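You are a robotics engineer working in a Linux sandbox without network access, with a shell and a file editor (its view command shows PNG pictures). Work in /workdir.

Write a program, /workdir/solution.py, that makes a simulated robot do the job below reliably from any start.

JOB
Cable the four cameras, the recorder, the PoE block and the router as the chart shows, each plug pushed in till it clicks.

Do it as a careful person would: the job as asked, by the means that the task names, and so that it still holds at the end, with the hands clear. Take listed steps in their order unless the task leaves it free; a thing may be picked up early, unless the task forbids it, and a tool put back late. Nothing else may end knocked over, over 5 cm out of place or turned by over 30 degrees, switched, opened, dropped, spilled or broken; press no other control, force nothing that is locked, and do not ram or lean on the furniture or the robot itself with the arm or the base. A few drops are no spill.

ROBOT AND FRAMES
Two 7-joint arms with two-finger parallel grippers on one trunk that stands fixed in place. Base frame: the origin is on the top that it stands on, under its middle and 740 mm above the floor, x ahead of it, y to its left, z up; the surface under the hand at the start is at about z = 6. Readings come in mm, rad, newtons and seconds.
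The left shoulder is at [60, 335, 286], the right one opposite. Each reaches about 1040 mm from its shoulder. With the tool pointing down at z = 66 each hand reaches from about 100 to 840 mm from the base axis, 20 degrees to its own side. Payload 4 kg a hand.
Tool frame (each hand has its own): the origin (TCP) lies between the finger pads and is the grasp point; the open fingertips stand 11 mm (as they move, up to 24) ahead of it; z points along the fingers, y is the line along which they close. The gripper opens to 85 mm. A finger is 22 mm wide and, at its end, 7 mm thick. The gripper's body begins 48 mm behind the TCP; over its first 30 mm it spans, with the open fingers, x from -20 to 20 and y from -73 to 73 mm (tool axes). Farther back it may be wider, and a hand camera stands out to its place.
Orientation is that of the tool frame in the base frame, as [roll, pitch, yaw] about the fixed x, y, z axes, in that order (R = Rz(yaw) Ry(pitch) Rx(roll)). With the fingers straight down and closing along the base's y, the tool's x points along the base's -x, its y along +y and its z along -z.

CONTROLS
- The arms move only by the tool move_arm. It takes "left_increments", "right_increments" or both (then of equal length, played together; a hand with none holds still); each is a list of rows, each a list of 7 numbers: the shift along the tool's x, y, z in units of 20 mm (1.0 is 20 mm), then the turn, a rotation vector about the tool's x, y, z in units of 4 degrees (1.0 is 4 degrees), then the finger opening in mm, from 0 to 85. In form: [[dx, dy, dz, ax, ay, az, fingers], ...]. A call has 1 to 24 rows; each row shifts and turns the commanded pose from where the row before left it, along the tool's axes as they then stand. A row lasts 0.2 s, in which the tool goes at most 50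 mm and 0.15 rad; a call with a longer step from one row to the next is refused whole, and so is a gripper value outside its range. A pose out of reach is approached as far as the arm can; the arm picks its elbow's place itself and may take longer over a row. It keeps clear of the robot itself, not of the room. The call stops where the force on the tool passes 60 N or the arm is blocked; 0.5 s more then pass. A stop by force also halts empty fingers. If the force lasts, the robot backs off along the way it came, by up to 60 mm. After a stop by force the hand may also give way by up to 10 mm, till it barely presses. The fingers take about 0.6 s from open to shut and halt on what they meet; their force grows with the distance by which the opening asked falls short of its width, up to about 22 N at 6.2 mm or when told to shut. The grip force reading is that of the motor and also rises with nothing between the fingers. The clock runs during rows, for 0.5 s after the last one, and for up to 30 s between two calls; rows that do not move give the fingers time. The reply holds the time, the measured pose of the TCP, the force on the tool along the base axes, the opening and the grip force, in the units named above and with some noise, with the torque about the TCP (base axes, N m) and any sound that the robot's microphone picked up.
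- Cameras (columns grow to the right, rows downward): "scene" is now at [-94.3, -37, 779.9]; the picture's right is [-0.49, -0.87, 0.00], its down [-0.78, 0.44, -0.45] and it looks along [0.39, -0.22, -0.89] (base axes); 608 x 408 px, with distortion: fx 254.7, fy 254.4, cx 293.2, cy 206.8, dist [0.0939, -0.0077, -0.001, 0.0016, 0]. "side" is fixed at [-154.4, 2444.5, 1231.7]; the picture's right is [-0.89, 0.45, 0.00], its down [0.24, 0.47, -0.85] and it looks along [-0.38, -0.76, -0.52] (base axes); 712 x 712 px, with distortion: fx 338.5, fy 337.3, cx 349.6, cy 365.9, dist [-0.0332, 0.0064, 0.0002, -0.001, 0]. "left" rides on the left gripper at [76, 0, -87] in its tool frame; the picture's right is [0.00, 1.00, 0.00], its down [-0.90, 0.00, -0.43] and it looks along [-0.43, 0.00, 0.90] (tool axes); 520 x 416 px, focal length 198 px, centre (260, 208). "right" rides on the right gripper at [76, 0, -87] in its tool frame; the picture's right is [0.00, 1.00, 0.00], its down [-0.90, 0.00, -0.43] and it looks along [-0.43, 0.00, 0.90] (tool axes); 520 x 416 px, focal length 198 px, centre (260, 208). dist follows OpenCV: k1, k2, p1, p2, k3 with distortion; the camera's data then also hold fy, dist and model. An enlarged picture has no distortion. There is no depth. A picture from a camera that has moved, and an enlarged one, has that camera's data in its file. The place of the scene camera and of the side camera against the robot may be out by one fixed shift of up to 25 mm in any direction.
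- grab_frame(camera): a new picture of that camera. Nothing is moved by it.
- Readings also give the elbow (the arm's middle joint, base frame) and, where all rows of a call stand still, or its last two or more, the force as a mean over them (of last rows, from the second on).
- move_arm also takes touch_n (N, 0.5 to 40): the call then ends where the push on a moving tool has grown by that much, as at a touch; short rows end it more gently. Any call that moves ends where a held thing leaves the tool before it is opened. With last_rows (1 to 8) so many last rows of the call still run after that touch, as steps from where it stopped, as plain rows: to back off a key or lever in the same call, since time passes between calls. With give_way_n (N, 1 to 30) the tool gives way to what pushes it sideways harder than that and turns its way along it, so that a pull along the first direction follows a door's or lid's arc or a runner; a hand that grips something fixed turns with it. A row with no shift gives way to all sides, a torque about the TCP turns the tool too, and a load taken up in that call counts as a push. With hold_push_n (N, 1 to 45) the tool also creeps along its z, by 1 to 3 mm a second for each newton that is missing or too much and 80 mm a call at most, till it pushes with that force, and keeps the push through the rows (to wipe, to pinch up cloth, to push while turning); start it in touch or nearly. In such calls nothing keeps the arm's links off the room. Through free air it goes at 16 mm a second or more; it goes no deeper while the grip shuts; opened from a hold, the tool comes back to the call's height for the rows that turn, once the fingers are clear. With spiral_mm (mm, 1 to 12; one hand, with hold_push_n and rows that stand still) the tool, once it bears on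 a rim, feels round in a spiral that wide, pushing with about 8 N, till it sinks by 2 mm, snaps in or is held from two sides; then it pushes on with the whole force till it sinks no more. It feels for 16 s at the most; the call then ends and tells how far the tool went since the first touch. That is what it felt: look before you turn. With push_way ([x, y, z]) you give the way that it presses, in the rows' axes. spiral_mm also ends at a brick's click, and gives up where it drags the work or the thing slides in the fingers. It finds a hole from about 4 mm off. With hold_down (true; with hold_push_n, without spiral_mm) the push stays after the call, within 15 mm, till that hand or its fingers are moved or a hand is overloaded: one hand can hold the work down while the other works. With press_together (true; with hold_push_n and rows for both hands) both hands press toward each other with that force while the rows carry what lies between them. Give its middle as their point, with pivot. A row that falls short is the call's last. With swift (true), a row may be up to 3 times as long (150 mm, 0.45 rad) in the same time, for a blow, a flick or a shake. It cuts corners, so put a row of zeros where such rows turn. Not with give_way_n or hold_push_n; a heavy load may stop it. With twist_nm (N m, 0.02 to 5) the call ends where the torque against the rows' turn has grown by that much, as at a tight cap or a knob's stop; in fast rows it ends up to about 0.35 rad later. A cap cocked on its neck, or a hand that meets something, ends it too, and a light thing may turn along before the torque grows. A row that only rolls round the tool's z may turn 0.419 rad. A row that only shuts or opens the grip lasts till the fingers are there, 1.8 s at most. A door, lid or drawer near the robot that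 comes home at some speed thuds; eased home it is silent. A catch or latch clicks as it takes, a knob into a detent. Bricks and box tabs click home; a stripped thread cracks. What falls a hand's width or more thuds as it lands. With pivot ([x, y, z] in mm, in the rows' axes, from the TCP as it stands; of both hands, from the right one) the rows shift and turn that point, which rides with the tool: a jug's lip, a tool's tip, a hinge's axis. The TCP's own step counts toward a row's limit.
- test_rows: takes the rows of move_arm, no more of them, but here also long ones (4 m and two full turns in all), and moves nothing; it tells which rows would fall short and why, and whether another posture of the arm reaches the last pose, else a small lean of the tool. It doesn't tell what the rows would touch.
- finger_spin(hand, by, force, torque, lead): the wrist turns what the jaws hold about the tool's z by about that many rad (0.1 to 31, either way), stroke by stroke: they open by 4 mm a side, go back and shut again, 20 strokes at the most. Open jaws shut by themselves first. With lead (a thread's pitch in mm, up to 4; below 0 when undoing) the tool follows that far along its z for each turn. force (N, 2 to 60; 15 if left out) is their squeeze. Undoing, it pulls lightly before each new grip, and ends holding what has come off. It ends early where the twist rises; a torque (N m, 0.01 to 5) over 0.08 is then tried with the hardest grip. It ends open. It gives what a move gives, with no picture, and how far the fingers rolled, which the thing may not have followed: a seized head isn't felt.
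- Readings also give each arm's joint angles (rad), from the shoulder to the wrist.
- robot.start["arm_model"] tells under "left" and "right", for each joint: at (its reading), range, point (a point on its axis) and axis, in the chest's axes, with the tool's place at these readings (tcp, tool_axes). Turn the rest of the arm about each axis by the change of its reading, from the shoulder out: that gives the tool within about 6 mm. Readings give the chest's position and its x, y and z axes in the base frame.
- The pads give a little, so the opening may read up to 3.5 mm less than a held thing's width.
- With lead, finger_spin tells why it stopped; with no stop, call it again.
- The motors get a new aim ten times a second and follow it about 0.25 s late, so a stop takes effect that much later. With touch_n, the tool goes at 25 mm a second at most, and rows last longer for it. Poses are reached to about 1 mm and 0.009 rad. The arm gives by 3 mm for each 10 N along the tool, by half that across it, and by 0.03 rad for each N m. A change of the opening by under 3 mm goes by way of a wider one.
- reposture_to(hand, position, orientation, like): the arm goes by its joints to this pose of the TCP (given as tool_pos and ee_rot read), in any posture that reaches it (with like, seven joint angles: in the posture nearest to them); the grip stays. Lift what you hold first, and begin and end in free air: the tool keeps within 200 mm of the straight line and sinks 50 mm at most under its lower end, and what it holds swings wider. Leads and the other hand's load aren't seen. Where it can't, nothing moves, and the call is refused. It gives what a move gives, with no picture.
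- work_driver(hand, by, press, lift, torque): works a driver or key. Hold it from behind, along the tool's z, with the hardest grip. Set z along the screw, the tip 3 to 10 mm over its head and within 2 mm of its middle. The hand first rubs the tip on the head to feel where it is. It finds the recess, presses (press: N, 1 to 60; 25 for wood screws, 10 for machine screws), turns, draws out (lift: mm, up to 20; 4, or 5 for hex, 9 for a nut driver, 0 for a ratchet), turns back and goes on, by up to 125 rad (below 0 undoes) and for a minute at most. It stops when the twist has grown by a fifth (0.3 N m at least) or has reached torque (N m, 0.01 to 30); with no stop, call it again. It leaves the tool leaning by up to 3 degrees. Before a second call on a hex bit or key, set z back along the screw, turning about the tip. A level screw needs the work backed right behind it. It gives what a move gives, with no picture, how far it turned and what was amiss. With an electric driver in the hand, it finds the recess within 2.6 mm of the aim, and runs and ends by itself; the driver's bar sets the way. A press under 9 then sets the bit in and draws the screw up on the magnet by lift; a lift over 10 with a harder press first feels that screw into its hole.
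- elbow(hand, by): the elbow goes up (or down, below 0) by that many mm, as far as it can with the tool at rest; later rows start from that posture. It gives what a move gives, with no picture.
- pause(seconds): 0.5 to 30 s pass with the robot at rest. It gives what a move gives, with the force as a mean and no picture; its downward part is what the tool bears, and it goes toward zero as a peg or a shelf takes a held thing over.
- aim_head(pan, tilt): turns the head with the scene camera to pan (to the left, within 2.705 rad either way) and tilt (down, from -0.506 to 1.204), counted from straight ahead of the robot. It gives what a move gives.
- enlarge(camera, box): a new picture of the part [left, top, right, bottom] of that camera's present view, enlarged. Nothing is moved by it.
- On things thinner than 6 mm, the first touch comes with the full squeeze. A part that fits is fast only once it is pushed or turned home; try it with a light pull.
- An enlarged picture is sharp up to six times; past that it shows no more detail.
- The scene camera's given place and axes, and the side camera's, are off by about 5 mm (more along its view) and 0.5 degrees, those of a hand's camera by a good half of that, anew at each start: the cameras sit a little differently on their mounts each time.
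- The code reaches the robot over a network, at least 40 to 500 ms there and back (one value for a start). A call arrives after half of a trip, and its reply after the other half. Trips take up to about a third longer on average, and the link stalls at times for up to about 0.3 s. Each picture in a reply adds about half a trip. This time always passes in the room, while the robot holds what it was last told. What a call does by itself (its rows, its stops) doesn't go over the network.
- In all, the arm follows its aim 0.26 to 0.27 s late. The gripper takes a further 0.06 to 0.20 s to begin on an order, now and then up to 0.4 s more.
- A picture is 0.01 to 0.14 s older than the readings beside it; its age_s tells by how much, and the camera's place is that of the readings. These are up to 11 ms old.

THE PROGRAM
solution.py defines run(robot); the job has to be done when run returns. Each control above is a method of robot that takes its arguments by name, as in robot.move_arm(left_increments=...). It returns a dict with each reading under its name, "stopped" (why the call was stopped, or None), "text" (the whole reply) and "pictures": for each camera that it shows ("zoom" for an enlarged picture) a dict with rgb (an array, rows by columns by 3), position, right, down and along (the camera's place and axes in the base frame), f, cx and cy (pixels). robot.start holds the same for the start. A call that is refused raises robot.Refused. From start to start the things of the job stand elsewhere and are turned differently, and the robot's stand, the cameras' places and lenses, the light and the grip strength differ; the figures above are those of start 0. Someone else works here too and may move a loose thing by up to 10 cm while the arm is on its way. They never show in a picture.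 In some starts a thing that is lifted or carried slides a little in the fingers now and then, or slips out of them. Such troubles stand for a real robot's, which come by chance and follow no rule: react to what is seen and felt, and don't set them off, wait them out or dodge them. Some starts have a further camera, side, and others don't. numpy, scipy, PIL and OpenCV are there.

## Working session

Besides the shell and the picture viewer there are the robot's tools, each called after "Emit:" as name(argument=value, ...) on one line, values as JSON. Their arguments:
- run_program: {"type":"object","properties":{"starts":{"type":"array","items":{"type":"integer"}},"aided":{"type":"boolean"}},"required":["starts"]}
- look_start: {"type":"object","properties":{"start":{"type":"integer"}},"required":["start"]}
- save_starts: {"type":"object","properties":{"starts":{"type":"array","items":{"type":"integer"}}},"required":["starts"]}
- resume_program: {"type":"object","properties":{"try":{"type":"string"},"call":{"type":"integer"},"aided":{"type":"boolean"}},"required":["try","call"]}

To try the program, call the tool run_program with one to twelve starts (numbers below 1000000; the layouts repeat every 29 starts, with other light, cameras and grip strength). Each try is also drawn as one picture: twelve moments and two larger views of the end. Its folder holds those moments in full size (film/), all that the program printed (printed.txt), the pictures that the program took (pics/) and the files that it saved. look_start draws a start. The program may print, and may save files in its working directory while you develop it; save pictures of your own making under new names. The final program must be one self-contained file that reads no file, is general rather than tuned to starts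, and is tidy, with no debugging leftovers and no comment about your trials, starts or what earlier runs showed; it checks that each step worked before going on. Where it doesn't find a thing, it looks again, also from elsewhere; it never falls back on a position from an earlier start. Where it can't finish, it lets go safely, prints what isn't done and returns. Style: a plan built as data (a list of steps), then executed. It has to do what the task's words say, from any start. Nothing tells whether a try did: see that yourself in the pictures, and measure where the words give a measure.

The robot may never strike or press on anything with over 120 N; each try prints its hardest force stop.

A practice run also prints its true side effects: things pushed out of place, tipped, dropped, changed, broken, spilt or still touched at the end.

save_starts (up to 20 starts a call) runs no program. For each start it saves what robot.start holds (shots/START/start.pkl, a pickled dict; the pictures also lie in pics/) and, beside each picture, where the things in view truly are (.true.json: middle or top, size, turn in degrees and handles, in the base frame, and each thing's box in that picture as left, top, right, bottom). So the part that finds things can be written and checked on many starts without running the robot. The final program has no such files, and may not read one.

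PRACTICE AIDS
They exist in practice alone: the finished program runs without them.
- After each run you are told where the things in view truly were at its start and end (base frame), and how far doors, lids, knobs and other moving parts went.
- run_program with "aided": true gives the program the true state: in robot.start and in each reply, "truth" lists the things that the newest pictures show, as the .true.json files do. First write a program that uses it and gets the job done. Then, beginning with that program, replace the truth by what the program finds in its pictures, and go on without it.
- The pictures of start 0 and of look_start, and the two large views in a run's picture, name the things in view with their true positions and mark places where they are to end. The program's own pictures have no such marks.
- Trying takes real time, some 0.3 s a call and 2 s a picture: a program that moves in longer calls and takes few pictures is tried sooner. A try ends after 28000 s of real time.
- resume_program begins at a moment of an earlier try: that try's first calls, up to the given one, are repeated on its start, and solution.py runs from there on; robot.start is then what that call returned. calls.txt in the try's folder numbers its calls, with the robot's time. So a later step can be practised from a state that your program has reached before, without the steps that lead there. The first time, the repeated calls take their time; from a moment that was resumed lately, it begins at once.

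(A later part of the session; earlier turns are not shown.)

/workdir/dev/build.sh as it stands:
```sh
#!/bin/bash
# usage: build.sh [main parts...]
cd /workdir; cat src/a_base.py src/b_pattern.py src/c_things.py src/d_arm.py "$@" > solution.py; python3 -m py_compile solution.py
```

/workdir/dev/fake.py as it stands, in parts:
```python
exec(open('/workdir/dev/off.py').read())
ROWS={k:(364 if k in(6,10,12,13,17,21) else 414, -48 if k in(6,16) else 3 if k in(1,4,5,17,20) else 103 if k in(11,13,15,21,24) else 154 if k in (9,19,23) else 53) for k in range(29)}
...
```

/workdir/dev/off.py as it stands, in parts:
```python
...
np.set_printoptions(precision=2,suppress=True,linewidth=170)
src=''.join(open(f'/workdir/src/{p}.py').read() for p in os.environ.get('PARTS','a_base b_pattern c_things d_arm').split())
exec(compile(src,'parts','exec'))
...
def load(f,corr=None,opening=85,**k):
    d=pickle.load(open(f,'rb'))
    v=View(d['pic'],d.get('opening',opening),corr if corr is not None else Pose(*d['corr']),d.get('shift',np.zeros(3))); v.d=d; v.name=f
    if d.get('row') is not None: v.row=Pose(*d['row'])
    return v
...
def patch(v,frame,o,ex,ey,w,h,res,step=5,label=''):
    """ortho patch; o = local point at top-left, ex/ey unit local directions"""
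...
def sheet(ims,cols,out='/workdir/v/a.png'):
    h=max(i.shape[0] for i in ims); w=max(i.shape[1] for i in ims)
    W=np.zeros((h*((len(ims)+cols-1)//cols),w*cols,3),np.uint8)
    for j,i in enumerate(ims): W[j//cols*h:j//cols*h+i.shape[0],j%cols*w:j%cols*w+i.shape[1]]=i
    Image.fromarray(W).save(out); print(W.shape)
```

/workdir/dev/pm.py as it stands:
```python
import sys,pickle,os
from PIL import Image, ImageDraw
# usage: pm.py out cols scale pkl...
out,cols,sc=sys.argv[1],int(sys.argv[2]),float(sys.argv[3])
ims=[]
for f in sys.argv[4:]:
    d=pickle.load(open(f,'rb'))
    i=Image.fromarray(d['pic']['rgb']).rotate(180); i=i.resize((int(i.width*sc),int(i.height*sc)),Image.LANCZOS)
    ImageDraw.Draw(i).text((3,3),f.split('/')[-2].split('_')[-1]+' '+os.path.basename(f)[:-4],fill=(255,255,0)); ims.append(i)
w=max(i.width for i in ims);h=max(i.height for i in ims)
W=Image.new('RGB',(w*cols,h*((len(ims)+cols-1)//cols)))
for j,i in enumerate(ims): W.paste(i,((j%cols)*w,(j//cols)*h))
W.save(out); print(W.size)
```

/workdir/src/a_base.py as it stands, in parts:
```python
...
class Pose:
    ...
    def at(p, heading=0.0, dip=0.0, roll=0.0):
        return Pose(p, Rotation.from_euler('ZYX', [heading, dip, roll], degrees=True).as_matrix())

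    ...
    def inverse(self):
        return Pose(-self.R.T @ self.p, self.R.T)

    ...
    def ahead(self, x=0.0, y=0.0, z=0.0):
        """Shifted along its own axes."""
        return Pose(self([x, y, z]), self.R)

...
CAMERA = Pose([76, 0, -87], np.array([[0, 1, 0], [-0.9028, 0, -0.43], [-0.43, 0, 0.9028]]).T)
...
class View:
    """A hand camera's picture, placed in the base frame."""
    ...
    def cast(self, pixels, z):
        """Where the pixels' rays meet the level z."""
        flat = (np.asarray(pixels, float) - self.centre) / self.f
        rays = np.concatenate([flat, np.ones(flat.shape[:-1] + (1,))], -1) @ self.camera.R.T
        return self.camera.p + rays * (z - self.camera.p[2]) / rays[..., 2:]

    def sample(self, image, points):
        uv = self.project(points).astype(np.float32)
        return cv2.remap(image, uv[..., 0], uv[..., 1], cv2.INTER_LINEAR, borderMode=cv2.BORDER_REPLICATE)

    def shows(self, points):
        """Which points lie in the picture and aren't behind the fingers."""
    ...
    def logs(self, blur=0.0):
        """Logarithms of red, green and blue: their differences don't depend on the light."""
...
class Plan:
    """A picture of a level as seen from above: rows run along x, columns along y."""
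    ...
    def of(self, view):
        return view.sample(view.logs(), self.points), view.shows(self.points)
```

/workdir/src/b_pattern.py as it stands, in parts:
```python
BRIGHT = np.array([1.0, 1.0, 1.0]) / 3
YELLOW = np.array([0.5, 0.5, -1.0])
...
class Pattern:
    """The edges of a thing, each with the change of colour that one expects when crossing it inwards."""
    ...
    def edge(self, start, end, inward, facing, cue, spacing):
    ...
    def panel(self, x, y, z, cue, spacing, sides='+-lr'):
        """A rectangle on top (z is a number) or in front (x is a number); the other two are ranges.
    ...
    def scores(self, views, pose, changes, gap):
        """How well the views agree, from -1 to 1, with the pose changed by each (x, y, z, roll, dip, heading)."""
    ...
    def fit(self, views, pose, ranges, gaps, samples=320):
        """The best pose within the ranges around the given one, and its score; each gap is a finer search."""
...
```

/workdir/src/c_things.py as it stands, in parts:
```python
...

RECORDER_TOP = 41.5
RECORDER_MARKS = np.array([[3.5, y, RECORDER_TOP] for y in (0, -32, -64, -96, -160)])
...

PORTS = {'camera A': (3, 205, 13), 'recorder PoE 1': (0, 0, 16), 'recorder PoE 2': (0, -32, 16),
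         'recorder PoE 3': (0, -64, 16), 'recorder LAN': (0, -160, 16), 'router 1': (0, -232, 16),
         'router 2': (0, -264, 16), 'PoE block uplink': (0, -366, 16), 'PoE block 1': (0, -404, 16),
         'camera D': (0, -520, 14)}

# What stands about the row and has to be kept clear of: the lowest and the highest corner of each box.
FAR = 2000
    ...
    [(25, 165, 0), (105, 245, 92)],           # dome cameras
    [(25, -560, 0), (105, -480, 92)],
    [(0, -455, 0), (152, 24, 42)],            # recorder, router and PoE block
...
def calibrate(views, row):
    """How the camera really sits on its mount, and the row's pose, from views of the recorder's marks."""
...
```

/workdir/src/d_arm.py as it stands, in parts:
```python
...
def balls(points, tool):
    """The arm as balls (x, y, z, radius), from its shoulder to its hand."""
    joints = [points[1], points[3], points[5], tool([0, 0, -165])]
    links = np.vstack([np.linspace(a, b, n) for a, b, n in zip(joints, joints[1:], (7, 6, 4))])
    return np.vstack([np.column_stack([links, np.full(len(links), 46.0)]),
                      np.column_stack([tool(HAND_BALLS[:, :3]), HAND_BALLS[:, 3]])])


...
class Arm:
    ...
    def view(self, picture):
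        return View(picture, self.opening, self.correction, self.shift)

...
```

View /workdir/v/a.png

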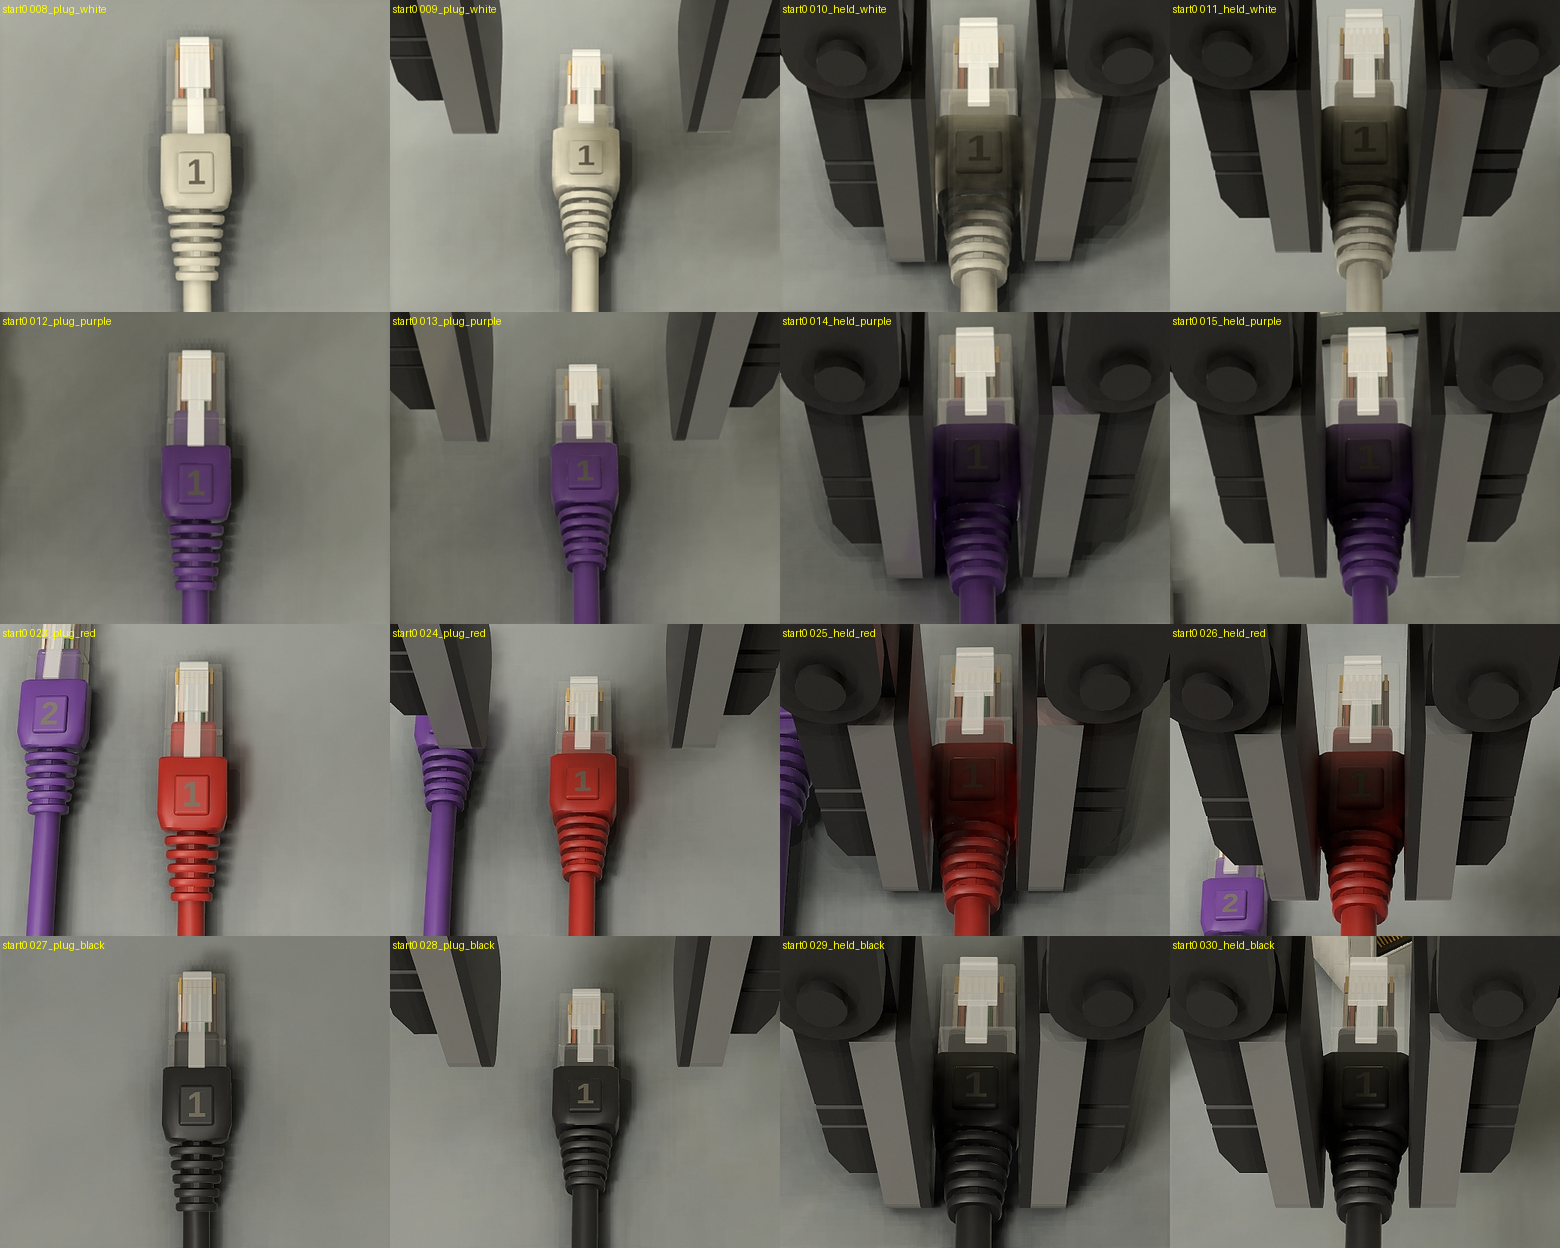

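```bash
cd /workdir && cat > dev/t1.py <<'E'
exec(open('/workdir/dev/off.py').read())
ims=[]
for f in ('012_plug_purple','013_plug_purple','014_held_purple','015_held_purple','023_plug_red','024_plug_red','025_held_red','026_held_red'):
    v=load(f'/workdir/runs/010_start0/{f}.pkl'); P,h=v.d['plug']; fr=Pose.at(P,h)
    print(f,fr.inverse()(v.camera.p), fr.inverse()*v.tool)
    ims.append(patch(v,fr,(30,10,5),-Y,-X,20,62,.1,label=f))
sheet(ims,8)
E
python3 dev/t1.py
```

```text
012_plug_purple [-24.19  -1.87 157.92] <52.0 -3.9 69.7 | -179.7 0.1 -179.9>
013_plug_purple [-82.08   3.52 147.82] <-6.3 1.3 59.3 | 179.9 -0.2 179.9>
014_held_purple [-84.2    2.11 108.22] <-8.3 -0.2 19.7 | 180.0 -0.1 -180.0>
015_held_purple [-83.89   2.05 106.82] <-8.0 -0.2 18.4 | 180.0 -0.1 180.0>
023_plug_red [-24.02  -4.22 155.47] <54.3 -0.5 68.9 | -179.9 -0.1 179.9>
024_plug_red [-86.01  -3.37 148.27] <-7.7 0.2 61.7 | -180.0 -0.0 179.9>
025_held_red [-85.98  -3.57 106.07] <-7.6 0.0 19.5 | -180.0 -0.0 179.9>
026_held_red [-87.76  -3.27 105.67] <-9.4 0.4 19.1 | -179.9 -0.0 179.9>
(620, 1600, 3)
```

View /workdir/v/a.png

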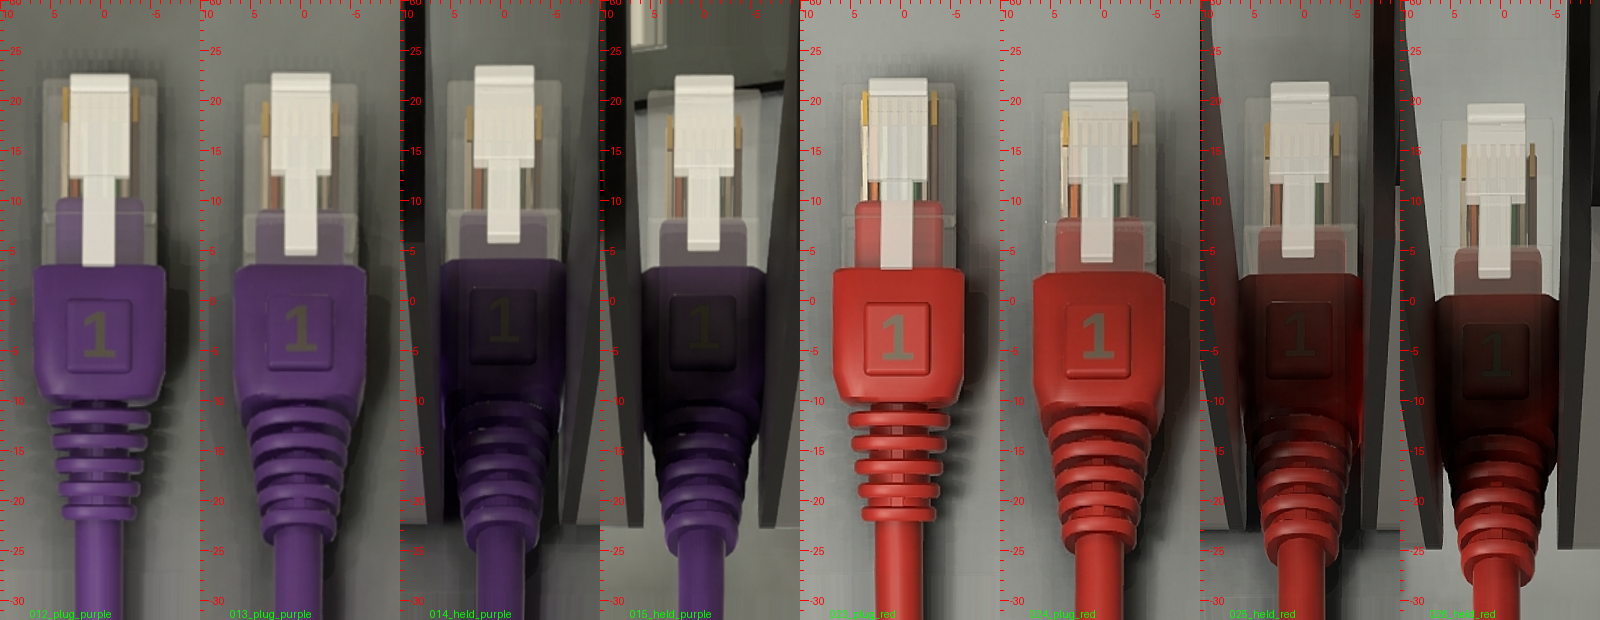

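```bash
cd /workdir && cat > dev/t1.py <<'E'
exec(open('/workdir/dev/off.py').read())
import collections
acc=collections.defaultdict(list)
for k in range(29):
    st=pickle.load(open(f'/workdir/shots/{k}/start.pkl','rb'))
    T={}
    for f in glob.glob(f'/workdir/shots/{k}/pics/*.true.json'):
        d=json.load(open(f)); L=d if isinstance(d,list) else [x for v in d.values() if isinstance(v,list) for x in v if isinstance(x,dict)]
        for t in L:
            if t.get('name','').endswith('plug'): T[t['name']]=t
    for h in('left','right'):
        v=View(st['pictures'][h],85)
        for n,t in T.items():
            fr=Pose.at(t['centre'],t['yaw']+90)
            if not v.shows(fr([[-30,-30,0],[30,30,0],[30,-30,0],[-30,30,0]])).all() or np.linalg.norm(v.camera.p-fr.p)>480: continue
            g=np.stack(np.meshgrid(np.arange(-12,4,1.),np.arange(-8,9,1.),[4.]),-1)[:,:,0]
            s=v.sample(v.logs(.6),fr(g)).reshape(-1,3)
            G=np.stack(np.meshgrid(np.arange(-50,50,2.),np.arange(-50,50,2.),[-5.]),-1)[:,:,0]
            tb=np.median(v.sample(v.logs(),fr(G)).reshape(-1,3),0); d=s-tb
            c=n.split()[1]
            key=d.mean(1) if c=='white' else -d.mean(1) if c=='black' else d.std(1)
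            acc[c].append(np.median(d[np.argsort(-key)[:50]],0)); acc['table'].append(tb)
for c,a in acc.items():
    a=np.array(a); ch=a-a.mean(1,keepdims=True); print(c,len(a),'mean',a.mean(0),'bright',np.percentile(a.mean(1),[2,50,98]),'chroma',ch.mean(0),ch.std(0))
E
python3 dev/t1.py; python3 dev/pm.py v/a.png 3 1 runs/008_start0/over_left?.pkl runs/008_start6/over_left?.pkl runs/010_start0/*port_cameraD.pkl
```

```text
white 67 mean [0.37 0.34 0.29] bright [0.27 0.34 0.4 ] chroma [ 0.04  0.01 -0.05] [0.01 0.   0.01]
table 285 mean [4.96 4.96 4.92] bright [4.61 4.97 5.2 ] chroma [ 0.02  0.01 -0.03] [0.04 0.01 0.04]
red 59 mean [ 0.06 -0.78 -0.85] bright [-0.69 -0.53 -0.37] chroma [ 0.58 -0.25 -0.33] [0.07 0.03 0.04]
purple 83 mean [-0.35 -0.67 -0.14] bright [-0.73 -0.36 -0.27] chroma [ 0.03 -0.28  0.25] [0.01 0.03 0.02]
black 27 mean [-0.91 -0.94 -0.97] bright [-1.15 -0.93 -0.77] chroma [ 0.03 -0.   -0.03] [0.01 0.01 0.01]
orange 46 mean [ 0.25 -0.28 -0.79] bright [-0.46 -0.26 -0.1 ] chroma [ 0.52 -0.01 -0.51] [0.05 0.02 0.06]
pink 3 mean [ 0.33 -0.11  0.01] bright [-0.01  0.1   0.14] chroma [ 0.25 -0.18 -0.07] [0.02 0.02 0.01]
(1560, 832)
```

View /workdir/v/a.png

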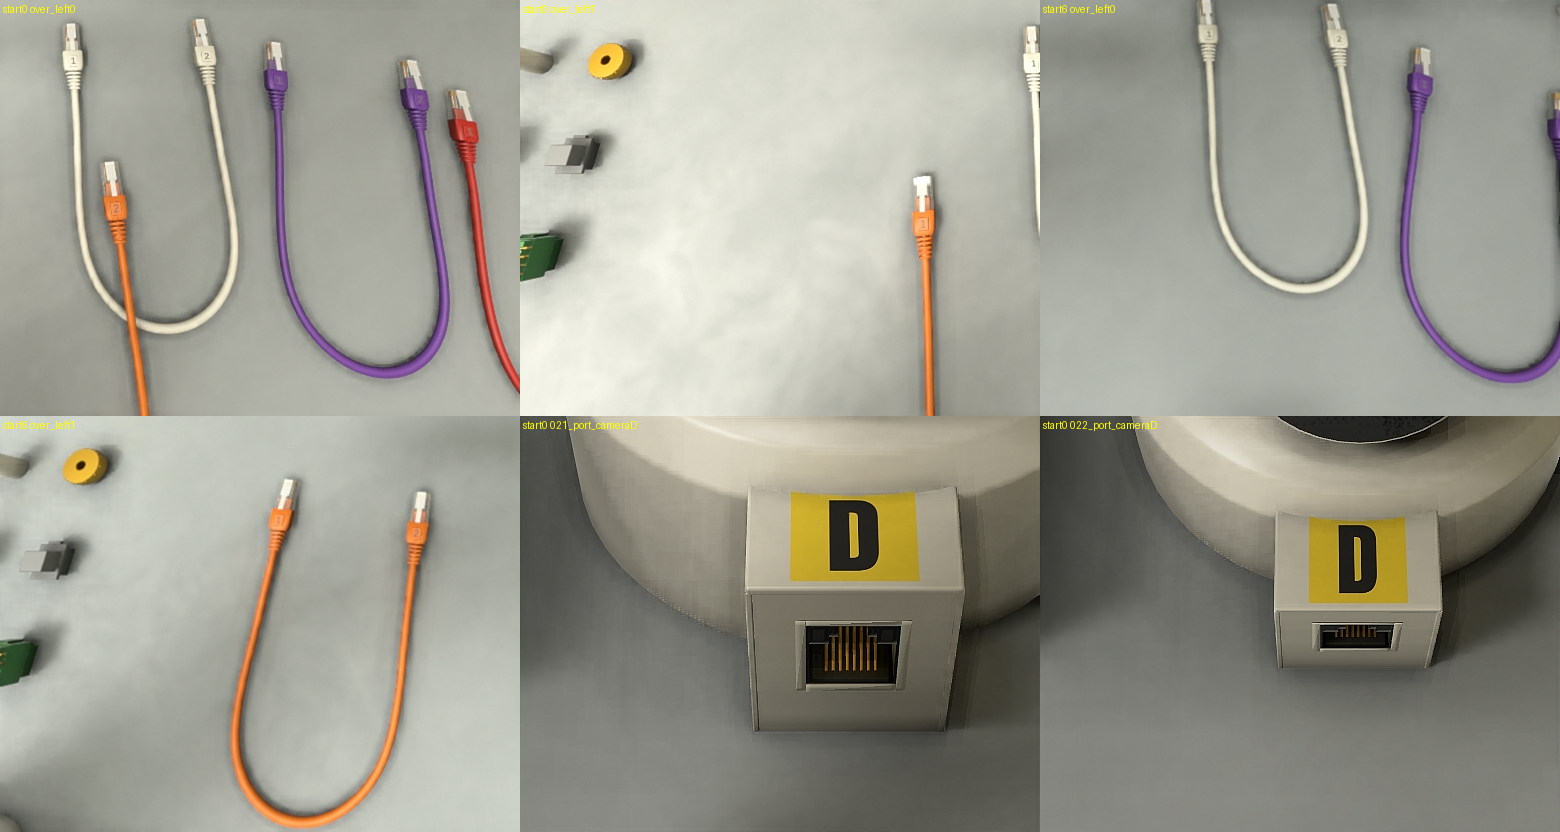

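```bash
cd /workdir && cat > dev/t1.py <<'E'
exec(open('/workdir/dev/off.py').read())
OPENING=Pattern().panel(0,(-6.3,6.3),(-4.1,7.0),-BRIGHT,1.0)
DOME=Pattern().panel(0,(-6.3,6.3),(-4.1,7.0),-BRIGHT,1.0).panel((1.2,16),(-8,8),13.0,YELLOW,1.5,'-lr')
for r in ('010_start0','010_start35','010_start9'):
  for n in('camera A','camera D'):
    fs=sorted(glob.glob(f'/workdir/runs/{r}/*port_{n.replace(" ","")}.pkl'))
    if not fs: continue
    vs=[load(f) for f in fs]; row=vs[0].row
    p,s=OPENING.fit(vs,row*Pose(PORTS[n]),(6,12,5,0,0,0),(1.5,0.7,0.35)); print(r,n,row.inverse()*p,p,round(s,2))
    for v in vs:
        L=Pattern().panel((1.2,16),(-8,8),0.0,YELLOW,1.5,'-lr')
    q,s=L.fit(vs,p.ahead(z=13),(3,3,3,0,0,5),(1.5,.7,.35)); print('   label',p.inverse()*q,s)
for r,row0 in (('008_start0',Pose.at((414,53,0))),('008_start6',Pose.at((364,-48,0)))):
  cal={}
  for h in('left','right'):
    vs=[load(f,Pose()) for f in sorted(glob.glob(f'/workdir/runs/{r}/{h}_cal?.pkl'))]
    sh=np.mean([(Pose(*v.d['tool'])*CAMERA).p-v.given.p for v in vs],0)
    vs=[View(v.picture,85,shift=sh) for v in vs]
    row=row0
    c,row=calibrate(vs,row0); cal[h]=(c,row,sh); print(h,c,row)
  for n,P in PORTS.items():
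    fs=sorted(glob.glob(f'/workdir/runs/{r}/port_{n.replace(" ","")}_?.pkl'))
    if len(fs)<2: continue
    c,row,sh=cal['left' if P[1]>-100 else 'right']
    vs=[View(load(f).picture,85,c,sh) for f in fs]
    p,s=OPENING.fit(vs,row*Pose(P),(4,5,4,0,0,0),(1.0,0.5,0.3)); print(r,n,row.inverse()*p,p,round(s,2),len(vs))
E
python3 dev/t1.py
```

```text
010_start0 camera A <-0.1 203.9 14.2 | 0.0 -0.0 0.0> <415.1 256.9 14.5 | -0.1 -0.0 0.0> 0.79
   label <-0.6 0.0 14.3 | -0.0 -0.0 0.0> 0.7484270403298648
010_start0 camera D <-0.7 -529.7 15.3 | 0.0 -0.0 0.0> <414.5 -476.8 14.8 | 0.1 -0.0 0.0> 0.81
   label <-0.4 -0.0 13.9 | 0.1 -0.0 0.0> 0.7586587408970008
010_start35 camera A <0.1 203.9 14.4 | -0.0 -0.0 0.0> <365.4 156.9 15.0 | -0.0 -0.0 0.0> 0.78
   label <-0.3 -0.0 14.1 | 0.0 -0.0 0.0> 0.7671222883554543
010_start9 camera A <-0.1 204.0 14.9 | 0.0 -0.0 0.0> <415.4 357.5 15.2 | -0.0 -0.0 0.0> 0.79
   label <-0.5 -0.1 14.1 | 0.0 -0.0 0.0> 0.766917413567339
010_start9 camera D <0.6 -530.0 14.1 | 0.0 -0.0 0.0> <415.8 -376.9 14.0 | -0.0 -0.0 0.0> 0.79
   label <-0.5 0.1 14.2 | -0.0 -0.0 0.0> 0.7563832021575467
left <1.6 0.0 -0.8 | 0.1 0.3 -0.1> <414.3 53.1 0.1 | 0.4 -0.0 0.0>
right <-3.8 -0.8 -1.2 | -0.0 0.1 0.1> <414.4 53.2 0.5 | 0.2 -0.0 0.0>
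008_start0 camera A <1.7 204.5 14.6 | 0.0 -0.0 0.0> <414.8 257.6 14.7 | 0.4 -0.0 0.0> 0.8 2
008_start0 recorder PoE 1 <0.7 0.3 16.6 | 0.0 -0.0 0.0> <415.0 53.4 16.7 | 0.4 -0.0 0.0> 0.81 2
008_start0 PoE block 1 <-1.1 -404.0 17.0 | 0.0 -0.0 0.0> <414.4 -350.8 17.5 | 0.2 -0.0 0.0> 0.85 2
left <-1.0 0.3 -0.0 | 0.2 -0.1 0.1> <365.0 -47.0 -0.7 | -0.2 0.0 0.0>
right <1.4 1.6 2.0 | 0.0 -0.1 -0.2> <364.7 -46.9 0.3 | -0.2 0.0 0.0>
008_start6 camera A <-0.3 204.0 13.3 | -0.0 -0.0 0.0> <365.4 156.9 12.6 | -0.2 -0.0 0.0> 0.78 2
008_start6 recorder PoE 1 <0.7 -0.3 14.9 | -0.0 -0.0 0.0> <365.7 -47.3 14.2 | -0.2 -0.0 0.0> 0.8 2
008_start6 PoE block 1 <1.5 -404.1 16.5 | -0.0 -0.0 0.0> <364.5 -451.0 16.9 | -0.2 -0.0 0.0> 0.79 2
```

```bash
cd /workdir
python3 - <<'E'
s=open('src/c_things.py').read()
s=s.replace("RECORDER_TOP = 41.5","RECORDER_TOP = 41.2")
i=s.index("PORTS = {"); j=s.index("# What stands")
s=s[:i]+'''PORTS = {'camera A': (0, 204, 14.2), 'recorder PoE 1': (0, 0, 16.2), 'recorder PoE 2': (0, -32, 16.2),
         'recorder PoE 3': (0, -64, 16.2), 'recorder LAN': (0, -160, 16.2), 'router 1': (0, -232, 16.2),
         'router 2': (0, -264, 16.2), 'PoE block uplink': (0, -366, 16.2), 'PoE block 1': (0, -404, 16.2),
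         'camera D': (0, -530, 14.2)}
OPENING = Pattern().panel(0, (-6.3, 6.3), (-4.1, 7.0), -BRIGHT, 1.0)

'''+s[j:]
s=s.replace("[(25, -560, 0), (105, -480, 92)]","[(25, -570, 0), (105, -490, 92)]")
open('src/c_things.py','w').write(s)
open('src/c_plugs.py','w').write('''

# ---------------------------------------------------------------- the leads
# A plug's origin is in its middle.

TIP, SEATED = 22.3, 13.5   # the plug's tip, and how far that goes into a port
BOOT = -3.5                # the middle of the block that the fingers hold

# Each lead's colour against the bench's, as logarithms of red, green and blue, and the cue for its edges.
Colour = namedtuple('Colour', 'tint cue')
COLOURS = {'white': Colour((0.37, 0.34, 0.29), 2 * BRIGHT),
           'black': Colour((-1.0, -1.03, -1.06), -BRIGHT),
           'red': Colour((0.06, -0.78, -0.85), np.array([0.8, -0.4, -0.4])),
           'orange': Colour((0.25, -0.28, -0.79), np.array([0.7, 0.0, -0.7])),
           'pink': Colour((0.33, -0.11, 0.01), np.array([1.6, -1.2, -0.4])),
           'purple': Colour((-0.35, -0.67, -0.14), np.array([0.2, -1.4, 1.2]))}


def with_latch(pattern, spacing):
    pattern.panel((12.3, 22.5), (-3.0, 3.0), 5.2, BRIGHT, spacing, '+lr')
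    for side in (1, -1):
        pattern.edge((12.3, side * 1.6, 5.7), (12.3, side * 3.0, 5.7), X, Z, BRIGHT, spacing / 2)
        pattern.edge((3.3, side * 1.6, 7.8), (12.3, side * 1.6, 5.7), -side * Y, Z, BRIGHT, spacing)
    return pattern.edge((3.3, -1.6, 7.8), (3.3, 1.6, 7.8), X, Z, BRIGHT, spacing / 2)


def with_ribs(pattern, cue, spacing):
    for side in (1, -1):
        pattern.edge((-11, side * 5.0, 0), (-22, side * 3.5, 0), -side * Y, Z, cue, spacing)
        pattern.edge((-24, side * 2.5, 0), (-30, side * 2.5, 0), -side * Y, Z, cue, spacing)
    return pattern


def boot_pattern(colour, spacing, half_width=6.6, top=4.8):
    """A plug's coloured part, which looks much the same whichever way up it lies."""
    cue = COLOURS[colour].cue
    pattern = Pattern().panel((-8.5, 3.3), (-half_width, half_width), top - 1.5, cue, spacing * 0.7, 'lr')
    for side in (1, -1):
        pattern.edge((3.3, side * (half_width - 2), top), (3.3, side * half_width, top), -X, Z, cue, spacing / 3)
    return with_ribs(pattern, cue, spacing)


def plug_pattern(colour, spacing):
    return with_latch(boot_pattern(colour, spacing), spacing)


def held_pattern(colour):
    """What shows of a plug between the fingers, where its boot lies in their shade."""
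    pattern = with_ribs(with_latch(Pattern(), 0.8), COLOURS[colour].cue, 2.5)
    for side in (1, -1):
        pattern.edge((3.3, side * 2.5, 4.8), (3.3, side * 5.0, 4.8), -X, Z, -BRIGHT, 0.6)
    return pattern


def lead_masks(view, plan):
    """Where on the plan each colour shows."""
    logs, shown = plan.of(view)
    coarse = max(1, round(1.5 / plan.grain))
    levels = np.clip((logs[::coarse, ::coarse] - 2.3) * 75, 0, 255).astype(np.uint8)
    bench = cv2.resize(cv2.medianBlur(levels, 41), logs.shape[1::-1]) / 75 + 2.3
    misfits = []
    for tint in [(0, 0, 0), (-0.25, -0.25, -0.25), *(colour.tint for colour in COLOURS.values())]:
        off = logs - bench - tint
        misfits.append(off.var(-1) / 0.06 ** 2 + off.mean(-1) ** 2 / 0.2 ** 2)
    nearest = np.argmin(misfits, 0)
    return {name: (nearest == index) & shown for index, name in enumerate(COLOURS, 2)}


def find_plugs(view, plan, mask, colour):
    """(score, pose) for each plug of that colour that lies on the plan."""
    width = ndimage.distance_transform_edt(ndimage.binary_fill_holes(ndimage.binary_closing(mask, iterations=2))) * plan.grain
    peaks = np.argwhere((width == ndimage.maximum_filter(width, 13)) & (width > 3.9) & (width < 10))
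    pattern, found = boot_pattern(colour, 2.0), []
    for peak in sorted(peaks, key=lambda cell: -width[tuple(cell)])[:12]:
        middle = plan.points[tuple(peak)]
        if any(np.linalg.norm(pose([BOOT, 0, 0]) - middle) < 9 for _, pose in found):
            continue
        guesses = [Pose.at(middle, heading).ahead(-BOOT) for heading in range(0, 360, 15)]
        guess = max(guesses, key=lambda pose: pattern.scores([view], pose, np.zeros((1, 6)), 2.0)[0])
        pose, score = pattern.fit([view], guess, (5, 4, 0, 0, 0, 15), (1.8, 1.1), 96)
        if score > 0.3:
            found.append((score, pose))
    return sorted(found, key=lambda entry: -entry[0])
''')
E
sed -i 's#src/c_things.py#src/c_things.py src/c_plugs.py#' dev/build.sh; sed -i "s/'a_base b_pattern c_things d_arm'/'a_base b_pattern c_things c_plugs d_arm'/" dev/off.py
cat > dev/t1.py <<'E'
exec(open('/workdir/dev/off.py').read())
import time
for f in sorted(glob.glob('/workdir/runs/008_start*/over_*.pkl')):
    v=load(f); c=v.cast([[260,208]],5)[0]; plan=Plan(c[:2]-220,c[:2]+220,5,1.0); t=time.time(); M=lead_masks(v,plan)
    print(f,[(n,round(s,2),p) for n in COLOURS for s,p in find_plugs(v,plan,M[n],n)],time.time()-t)
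for r in ('010_start0','010_start35','010_start9'):
  fs=sorted(glob.glob(f'/workdir/runs/{r}/*_plug_*.pkl')); hs=sorted(glob.glob(f'/workdir/runs/{r}/*_held_*.pkl'))
  for a,b,h1,h2 in zip(fs[::2],fs[1::2],hs[::2],hs[1::2]):
    vs=[load(a),load(b)]; n=a[:-4].split('_')[-1]; P,h=vs[0].d['plug']; T=Pose.at(P,h)
    p,s=plug_pattern(n,1.2).fit(vs,T,(4,4,6,15,15,8),(1.5,0.7,0.35))
    print(r,n,T.inverse()*p,round(s,2),end=' | held ')
    for f in(h1,h2):
        v=load(f); g0=Pose.at((0,0,0))
        if f is h1: g=v.tool.inverse()*Pose.at(p.p,v.tool.heading+180)
        q,s=held_pattern(n).fit([v],v.tool*g,(4,1.5,0,0,0,3),(1.0,.5,.25)); q2,s2=held_pattern(n).fit([v],q,(3,.5,3,0,8,1),(.5,.25))
        print((v.tool*g).inverse()*q,round(s,2),q.inverse()*q2,round(s2,2),end=' ')
    print()
E
python3 dev/t1.py
```

```text
/workdir/runs/008_start0/over_left0.pkl [('white', np.float64(0.81), <344.0 35.3 5.0 | 3.7 -0.0 0.0>), ('white', np.float64(0.79), <334.3 127.0 5.0 | -178.9 -0.0 0.0>), ('white', np.float64(0.35), <346.1 -19.4 5.0 | -21.2 -0.0 0.0>), ('white', np.float64(0.34), <362.7 30.5 5.0 | -18.5 -0.0 0.0>), ('red', np.float64(0.63), <295.1 -128.4 5.0 | -6.5 -0.0 0.0>), ('orange', np.float64(0.77), <251.2 103.8 5.0 | 6.2 -0.0 0.0>), ('purple', np.float64(0.74), <327.2 -11.1 5.0 | -4.9 -0.0 0.0>), ('purple', np.float64(0.63), <314.9 -102.2 5.0 | -4.1 -0.0 0.0>)] 1.272963523864746
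/workdir/runs/008_start0/over_left1.pkl [('white', np.float64(0.54), <334.5 127.0 5.0 | -178.6 -0.0 0.0>), ('black', np.float64(0.34), <285.0 421.9 5.0 | 30.0 -0.0 0.0>), ('orange', np.float64(0.75), <243.6 197.6 5.0 | 5.1 -0.0 0.0>)] 0.8389496803283691
/workdir/runs/008_start6/over_left0.pkl [('white', np.float64(0.78), <311.9 -138.2 5.0 | -4.5 -0.0 0.0>), ('white', np.float64(0.75), <314.9 -45.9 5.0 | 171.3 -0.0 0.0>), ('purple', np.float64(0.71), <276.9 -187.2 5.0 | -20.1 -0.0 0.0>)] 0.8612513542175293
/workdir/runs/008_start6/over_left1.pkl [('black', np.float64(0.37), <257.2 320.7 5.0 | 0.0 -0.0 0.0>), ('orange', np.float64(0.75), <254.9 91.2 5.0 | -9.3 -0.0 0.0>), ('orange', np.float64(0.73), <268.5 181.9 5.0 | -11.1 -0.0 0.0>)] 0.8319437503814697
010_start0 white <0.4 -0.1 -1.6 | -0.6 -3.1 -0.2> 0.68 | held <2.2 -0.4 0.0 | -0.8 -0.0 -0.0> 0.04 <-3.6 -0.4 2.5 | -0.6 8.0 -0.0> 0.07 <1.0 -0.1 0.0 | -0.8 -0.0 -0.0> 0.02 <-2.3 -0.0 3.6 | -1.0 6.5 -0.1> 0.03 
010_start0 purple <-0.2 0.1 0.2 | -0.3 -0.8 0.1> 0.7 | held <-0.2 -0.7 0.0 | -1.4 -0.0 -0.0> 0.03 <-1.5 0.1 2.2 | 0.1 7.9 0.0> 0.05 <2.6 -0.3 0.0 | -0.1 -0.0 -0.0> 0.03 <-1.4 -0.2 -1.1 | -0.5 4.4 -0.0> 0.05 
010_start0 red <-0.3 0.1 -1.0 | -0.6 -0.5 -2.1> 0.68 | held <-0.7 0.2 0.0 | 0.5 -0.0 0.0> 0.05 <-2.8 0.0 3.4 | 0.4 7.8 0.0> 0.06 <-3.3 0.0 0.0 | 0.1 -0.0 0.0> 0.03 <-0.2 -0.3 4.0 | -0.5 7.6 -0.0> 0.07 
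010_start0 black <0.2 -0.1 -1.5 | -0.3 -1.6 0.1> 0.5 | held <-4.0 0.3 -0.0 | 3.0 0.0 -0.0> 0.03 <-1.2 -0.1 -1.7 | 0.1 7.9 0.0> 0.04 <-0.9 -0.1 0.0 | -0.9 -0.0 -0.0> 0.04 <-1.5 0.1 3.8 | 0.8 7.9 0.1> 0.07 
010_start35 white <1.4 -1.0 -1.1 | -0.6 -5.3 -0.9> 0.58 | held <1.8 0.3 -0.0 | -0.1 -0.0 -0.0> 0.04 <-2.5 -0.4 -0.0 | -0.7 7.9 -0.0> 0.05 <-0.1 1.1 -0.0 | 0.4 0.0 -0.0> 0.04 <-2.5 -0.3 3.6 | -1.0 4.8 -0.0> 0.04 
010_start35 orange <0.9 -0.2 -0.9 | -0.6 -4.0 -1.0> 0.7 | held <1.6 -0.7 0.0 | -1.0 -0.0 -0.0> 0.03 <-1.3 0.1 -0.4 | 0.2 4.0 0.0> 0.05 <2.4 -0.3 0.0 | 0.1 0.0 -0.0> 0.03 <-2.3 -0.1 -0.9 | -0.1 7.7 -0.0> 0.05 
010_start9 white <0.9 0.2 -0.9 | -0.7 -4.5 -0.5> 0.69 | held <0.4 0.9 0.0 | -0.1 0.0 0.0> 0.04 <-3.0 -0.4 3.1 | -0.5 8.0 -0.0> 0.08 <0.2 0.7 0.0 | -1.8 0.0 0.0> 0.01 <-3.0 0.6 4.1 | -1.0 8.0 -0.1> 0.03 
010_start9 red <0.2 0.5 -1.1 | -0.6 -5.4 -0.5> 0.69 | held <-3.6 -0.7 -0.0 | -0.5 0.0 0.0> 0.03 <-0.1 0.1 3.7 | 0.7 7.5 0.0> 0.06 <-1.3 -0.4 -0.0 | 0.5 -0.0 0.0> 0.03 <-2.5 -0.3 3.6 | -1.0 7.6 -0.1> 0.05 
010_start9 purple <0.3 0.7 -0.8 | -0.2 -3.6 0.1> 0.71 | held <-3.9 -0.5 -0.0 | -2.3 0.0 0.0> 0.02 <-0.1 0.0 3.6 | 1.0 7.3 0.1> 0.06 <-1.0 -0.0 -0.0 | 0.1 -0.0 0.0> 0.03 <-2.9 -0.1 4.0 | -0.2 7.8 -0.0> 0.05 
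```

```bash
cd /workdir && sed -i "s/return View(picture, self.opening, self.correction, self.shift)/return View(picture, float(self.reading('opening')), self.correction, self.shift)/" src/d_arm.py && cat > dev/t1.py <<'E'
exec(open('/workdir/dev/off.py').read())
D=[]
for r in ('010_start0','010_start35','010_start9'):
  fs=sorted(glob.glob(f'/workdir/runs/{r}/*_plug_*.pkl')); hs=sorted(glob.glob(f'/workdir/runs/{r}/*_held_*.pkl'))
  for a,b,h1,h2 in zip(fs[::2],fs[1::2],hs[::2],hs[1::2]):
    vs=[load(a),load(b)]; n=a[:-4].split('_')[-1]; P,h=vs[0].d['plug']; T=Pose.at(P,h)
    p,s=plug_pattern(n,1.2).fit(vs,T,(4,4,0,0,0,8),(1.5,0.7,0.35)); 
    hv=load(h1); hv.opening=13.5
    D.append((n,vs,p,hv))
def E(a,b,inw,cue,sym=True):
    def mk(n):
        P=Pattern(); c=COLOURS[n].cue if cue is None else cue
        for s in((1,-1) if sym else(1,)):
            m=np.array([1,s,1]); P.edge(np.array(a)*m,np.array(b)*m,np.array(inw)*m,Z,c,.4)
        return P
    return mk
edges={'latch front':((22.5,0,5.2),(22.5,2.6,5.2),-X,BRIGHT),'latch side f':((18,3,5.2),(22,3,5.2),-Y,BRIGHT),'latch side r':((12.6,3,5.5),(16,3,5.5),-Y,BRIGHT),
'shoulder':((12.3,1.9,5.7),(12.3,2.8,5.7),X,BRIGHT),'tab side':((4,1.6,7.5),(11,1.6,6),-Y,BRIGHT),'tab end':((3.3,0,7.8),(3.3,1.3,7.8),X,BRIGHT),
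'boot front':((3.3,4.7,4.8),(3.3,6,4.8),-X,None),'boot side':((-6,6.6,3.3),(2.5,6.6,3.3),-Y,None),'rib1':((-11,5,0),(-16,4.3,0),-Y,None),'rib2':((-16,4.3,0),(-22,3.5,0),-Y,None),'cable':((-25,2.5,0),(-30,2.5,0),-Y,None)}
for name,(a,b,inw,cue) in edges.items():
    mk=E(a,b,inw,cue); out=[]
    for n,vs,p,hv in D:
        if n in('white','black'): continue
        o=[]
        for v in vs:
            ds=np.arange(-2,2.01,.05); ch=np.zeros((len(ds),6)); sc=[]
            P=mk(n); base=P.points.copy()
            for d in ds: P.points=base+d*P.inward; sc.append(P.scores([v],p,np.zeros((1,6)),.3)[0])
            sc=np.array(sc); w=np.maximum(sc-.8*sc.max(),0); o.append((w*ds).sum()/w.sum())
        out.append(o)
    out=np.array(out); print(name.ljust(14),'inward top',out[:,0],'obl',out[:,1],out.mean(0))
E
python3 dev/t1.py
```

```text
latch front    inward top [-0.24 -0.12 -0.21 -0.22 -0.26] obl [-0.26  0.24 -0.39 -0.5  -0.45] [-0.21 -0.27]
latch side f   inward top [0.04 0.13 0.04 0.09 0.05] obl [0.04 0.11 0.04 0.02 0.03] [0.07 0.05]
latch side r   inward top [0.03 0.24 0.08 0.19 0.05] obl [0.06 0.16 0.09 0.01 0.05] [0.12 0.07]
shoulder       inward top [-0.1  -0.02 -0.09 -0.17 -0.15] obl [-0.17 -0.58 -0.05 -0.08 -0.11] [-0.11 -0.2 ]
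tab side       inward top [-0.02  0.01 -0.02 -0.02 -0.01] obl [-0.03  0.02 -0.03  0.01 -0.02] [-0.01 -0.01]
tab end        inward top [-0.28 -0.19 -0.32 -0.36 -0.32] obl [-0.4  -0.94 -0.4  -0.33 -0.38] [-0.29 -0.49]
boot front     inward top [-0.34 -0.45 -0.29 -0.33 -0.33] obl [-0.3   0.07 -0.43 -0.43 -0.35] [-0.35 -0.29]
boot side      inward top [-0.06  0.01 -0.05 -0.04 -0.03] obl [-0.07  0.01 -0.06 -0.1  -0.06] [-0.04 -0.06]
rib1           inward top [-0.09 -0.05 -0.14 -0.06 -0.05] obl [-0.13 -0.14 -0.15 -0.13 -0.15] [-0.08 -0.14]
rib2           inward top [-0.    0.06 -0.    0.02  0.04] obl [-0.03 -0.09 -0.07 -0.06 -0.08] [ 0.02 -0.07]
cable          inward top [0.12 0.15 0.12 0.18 0.15] obl [0.19 0.16 0.13 0.12 0.18] [0.15 0.16]
```

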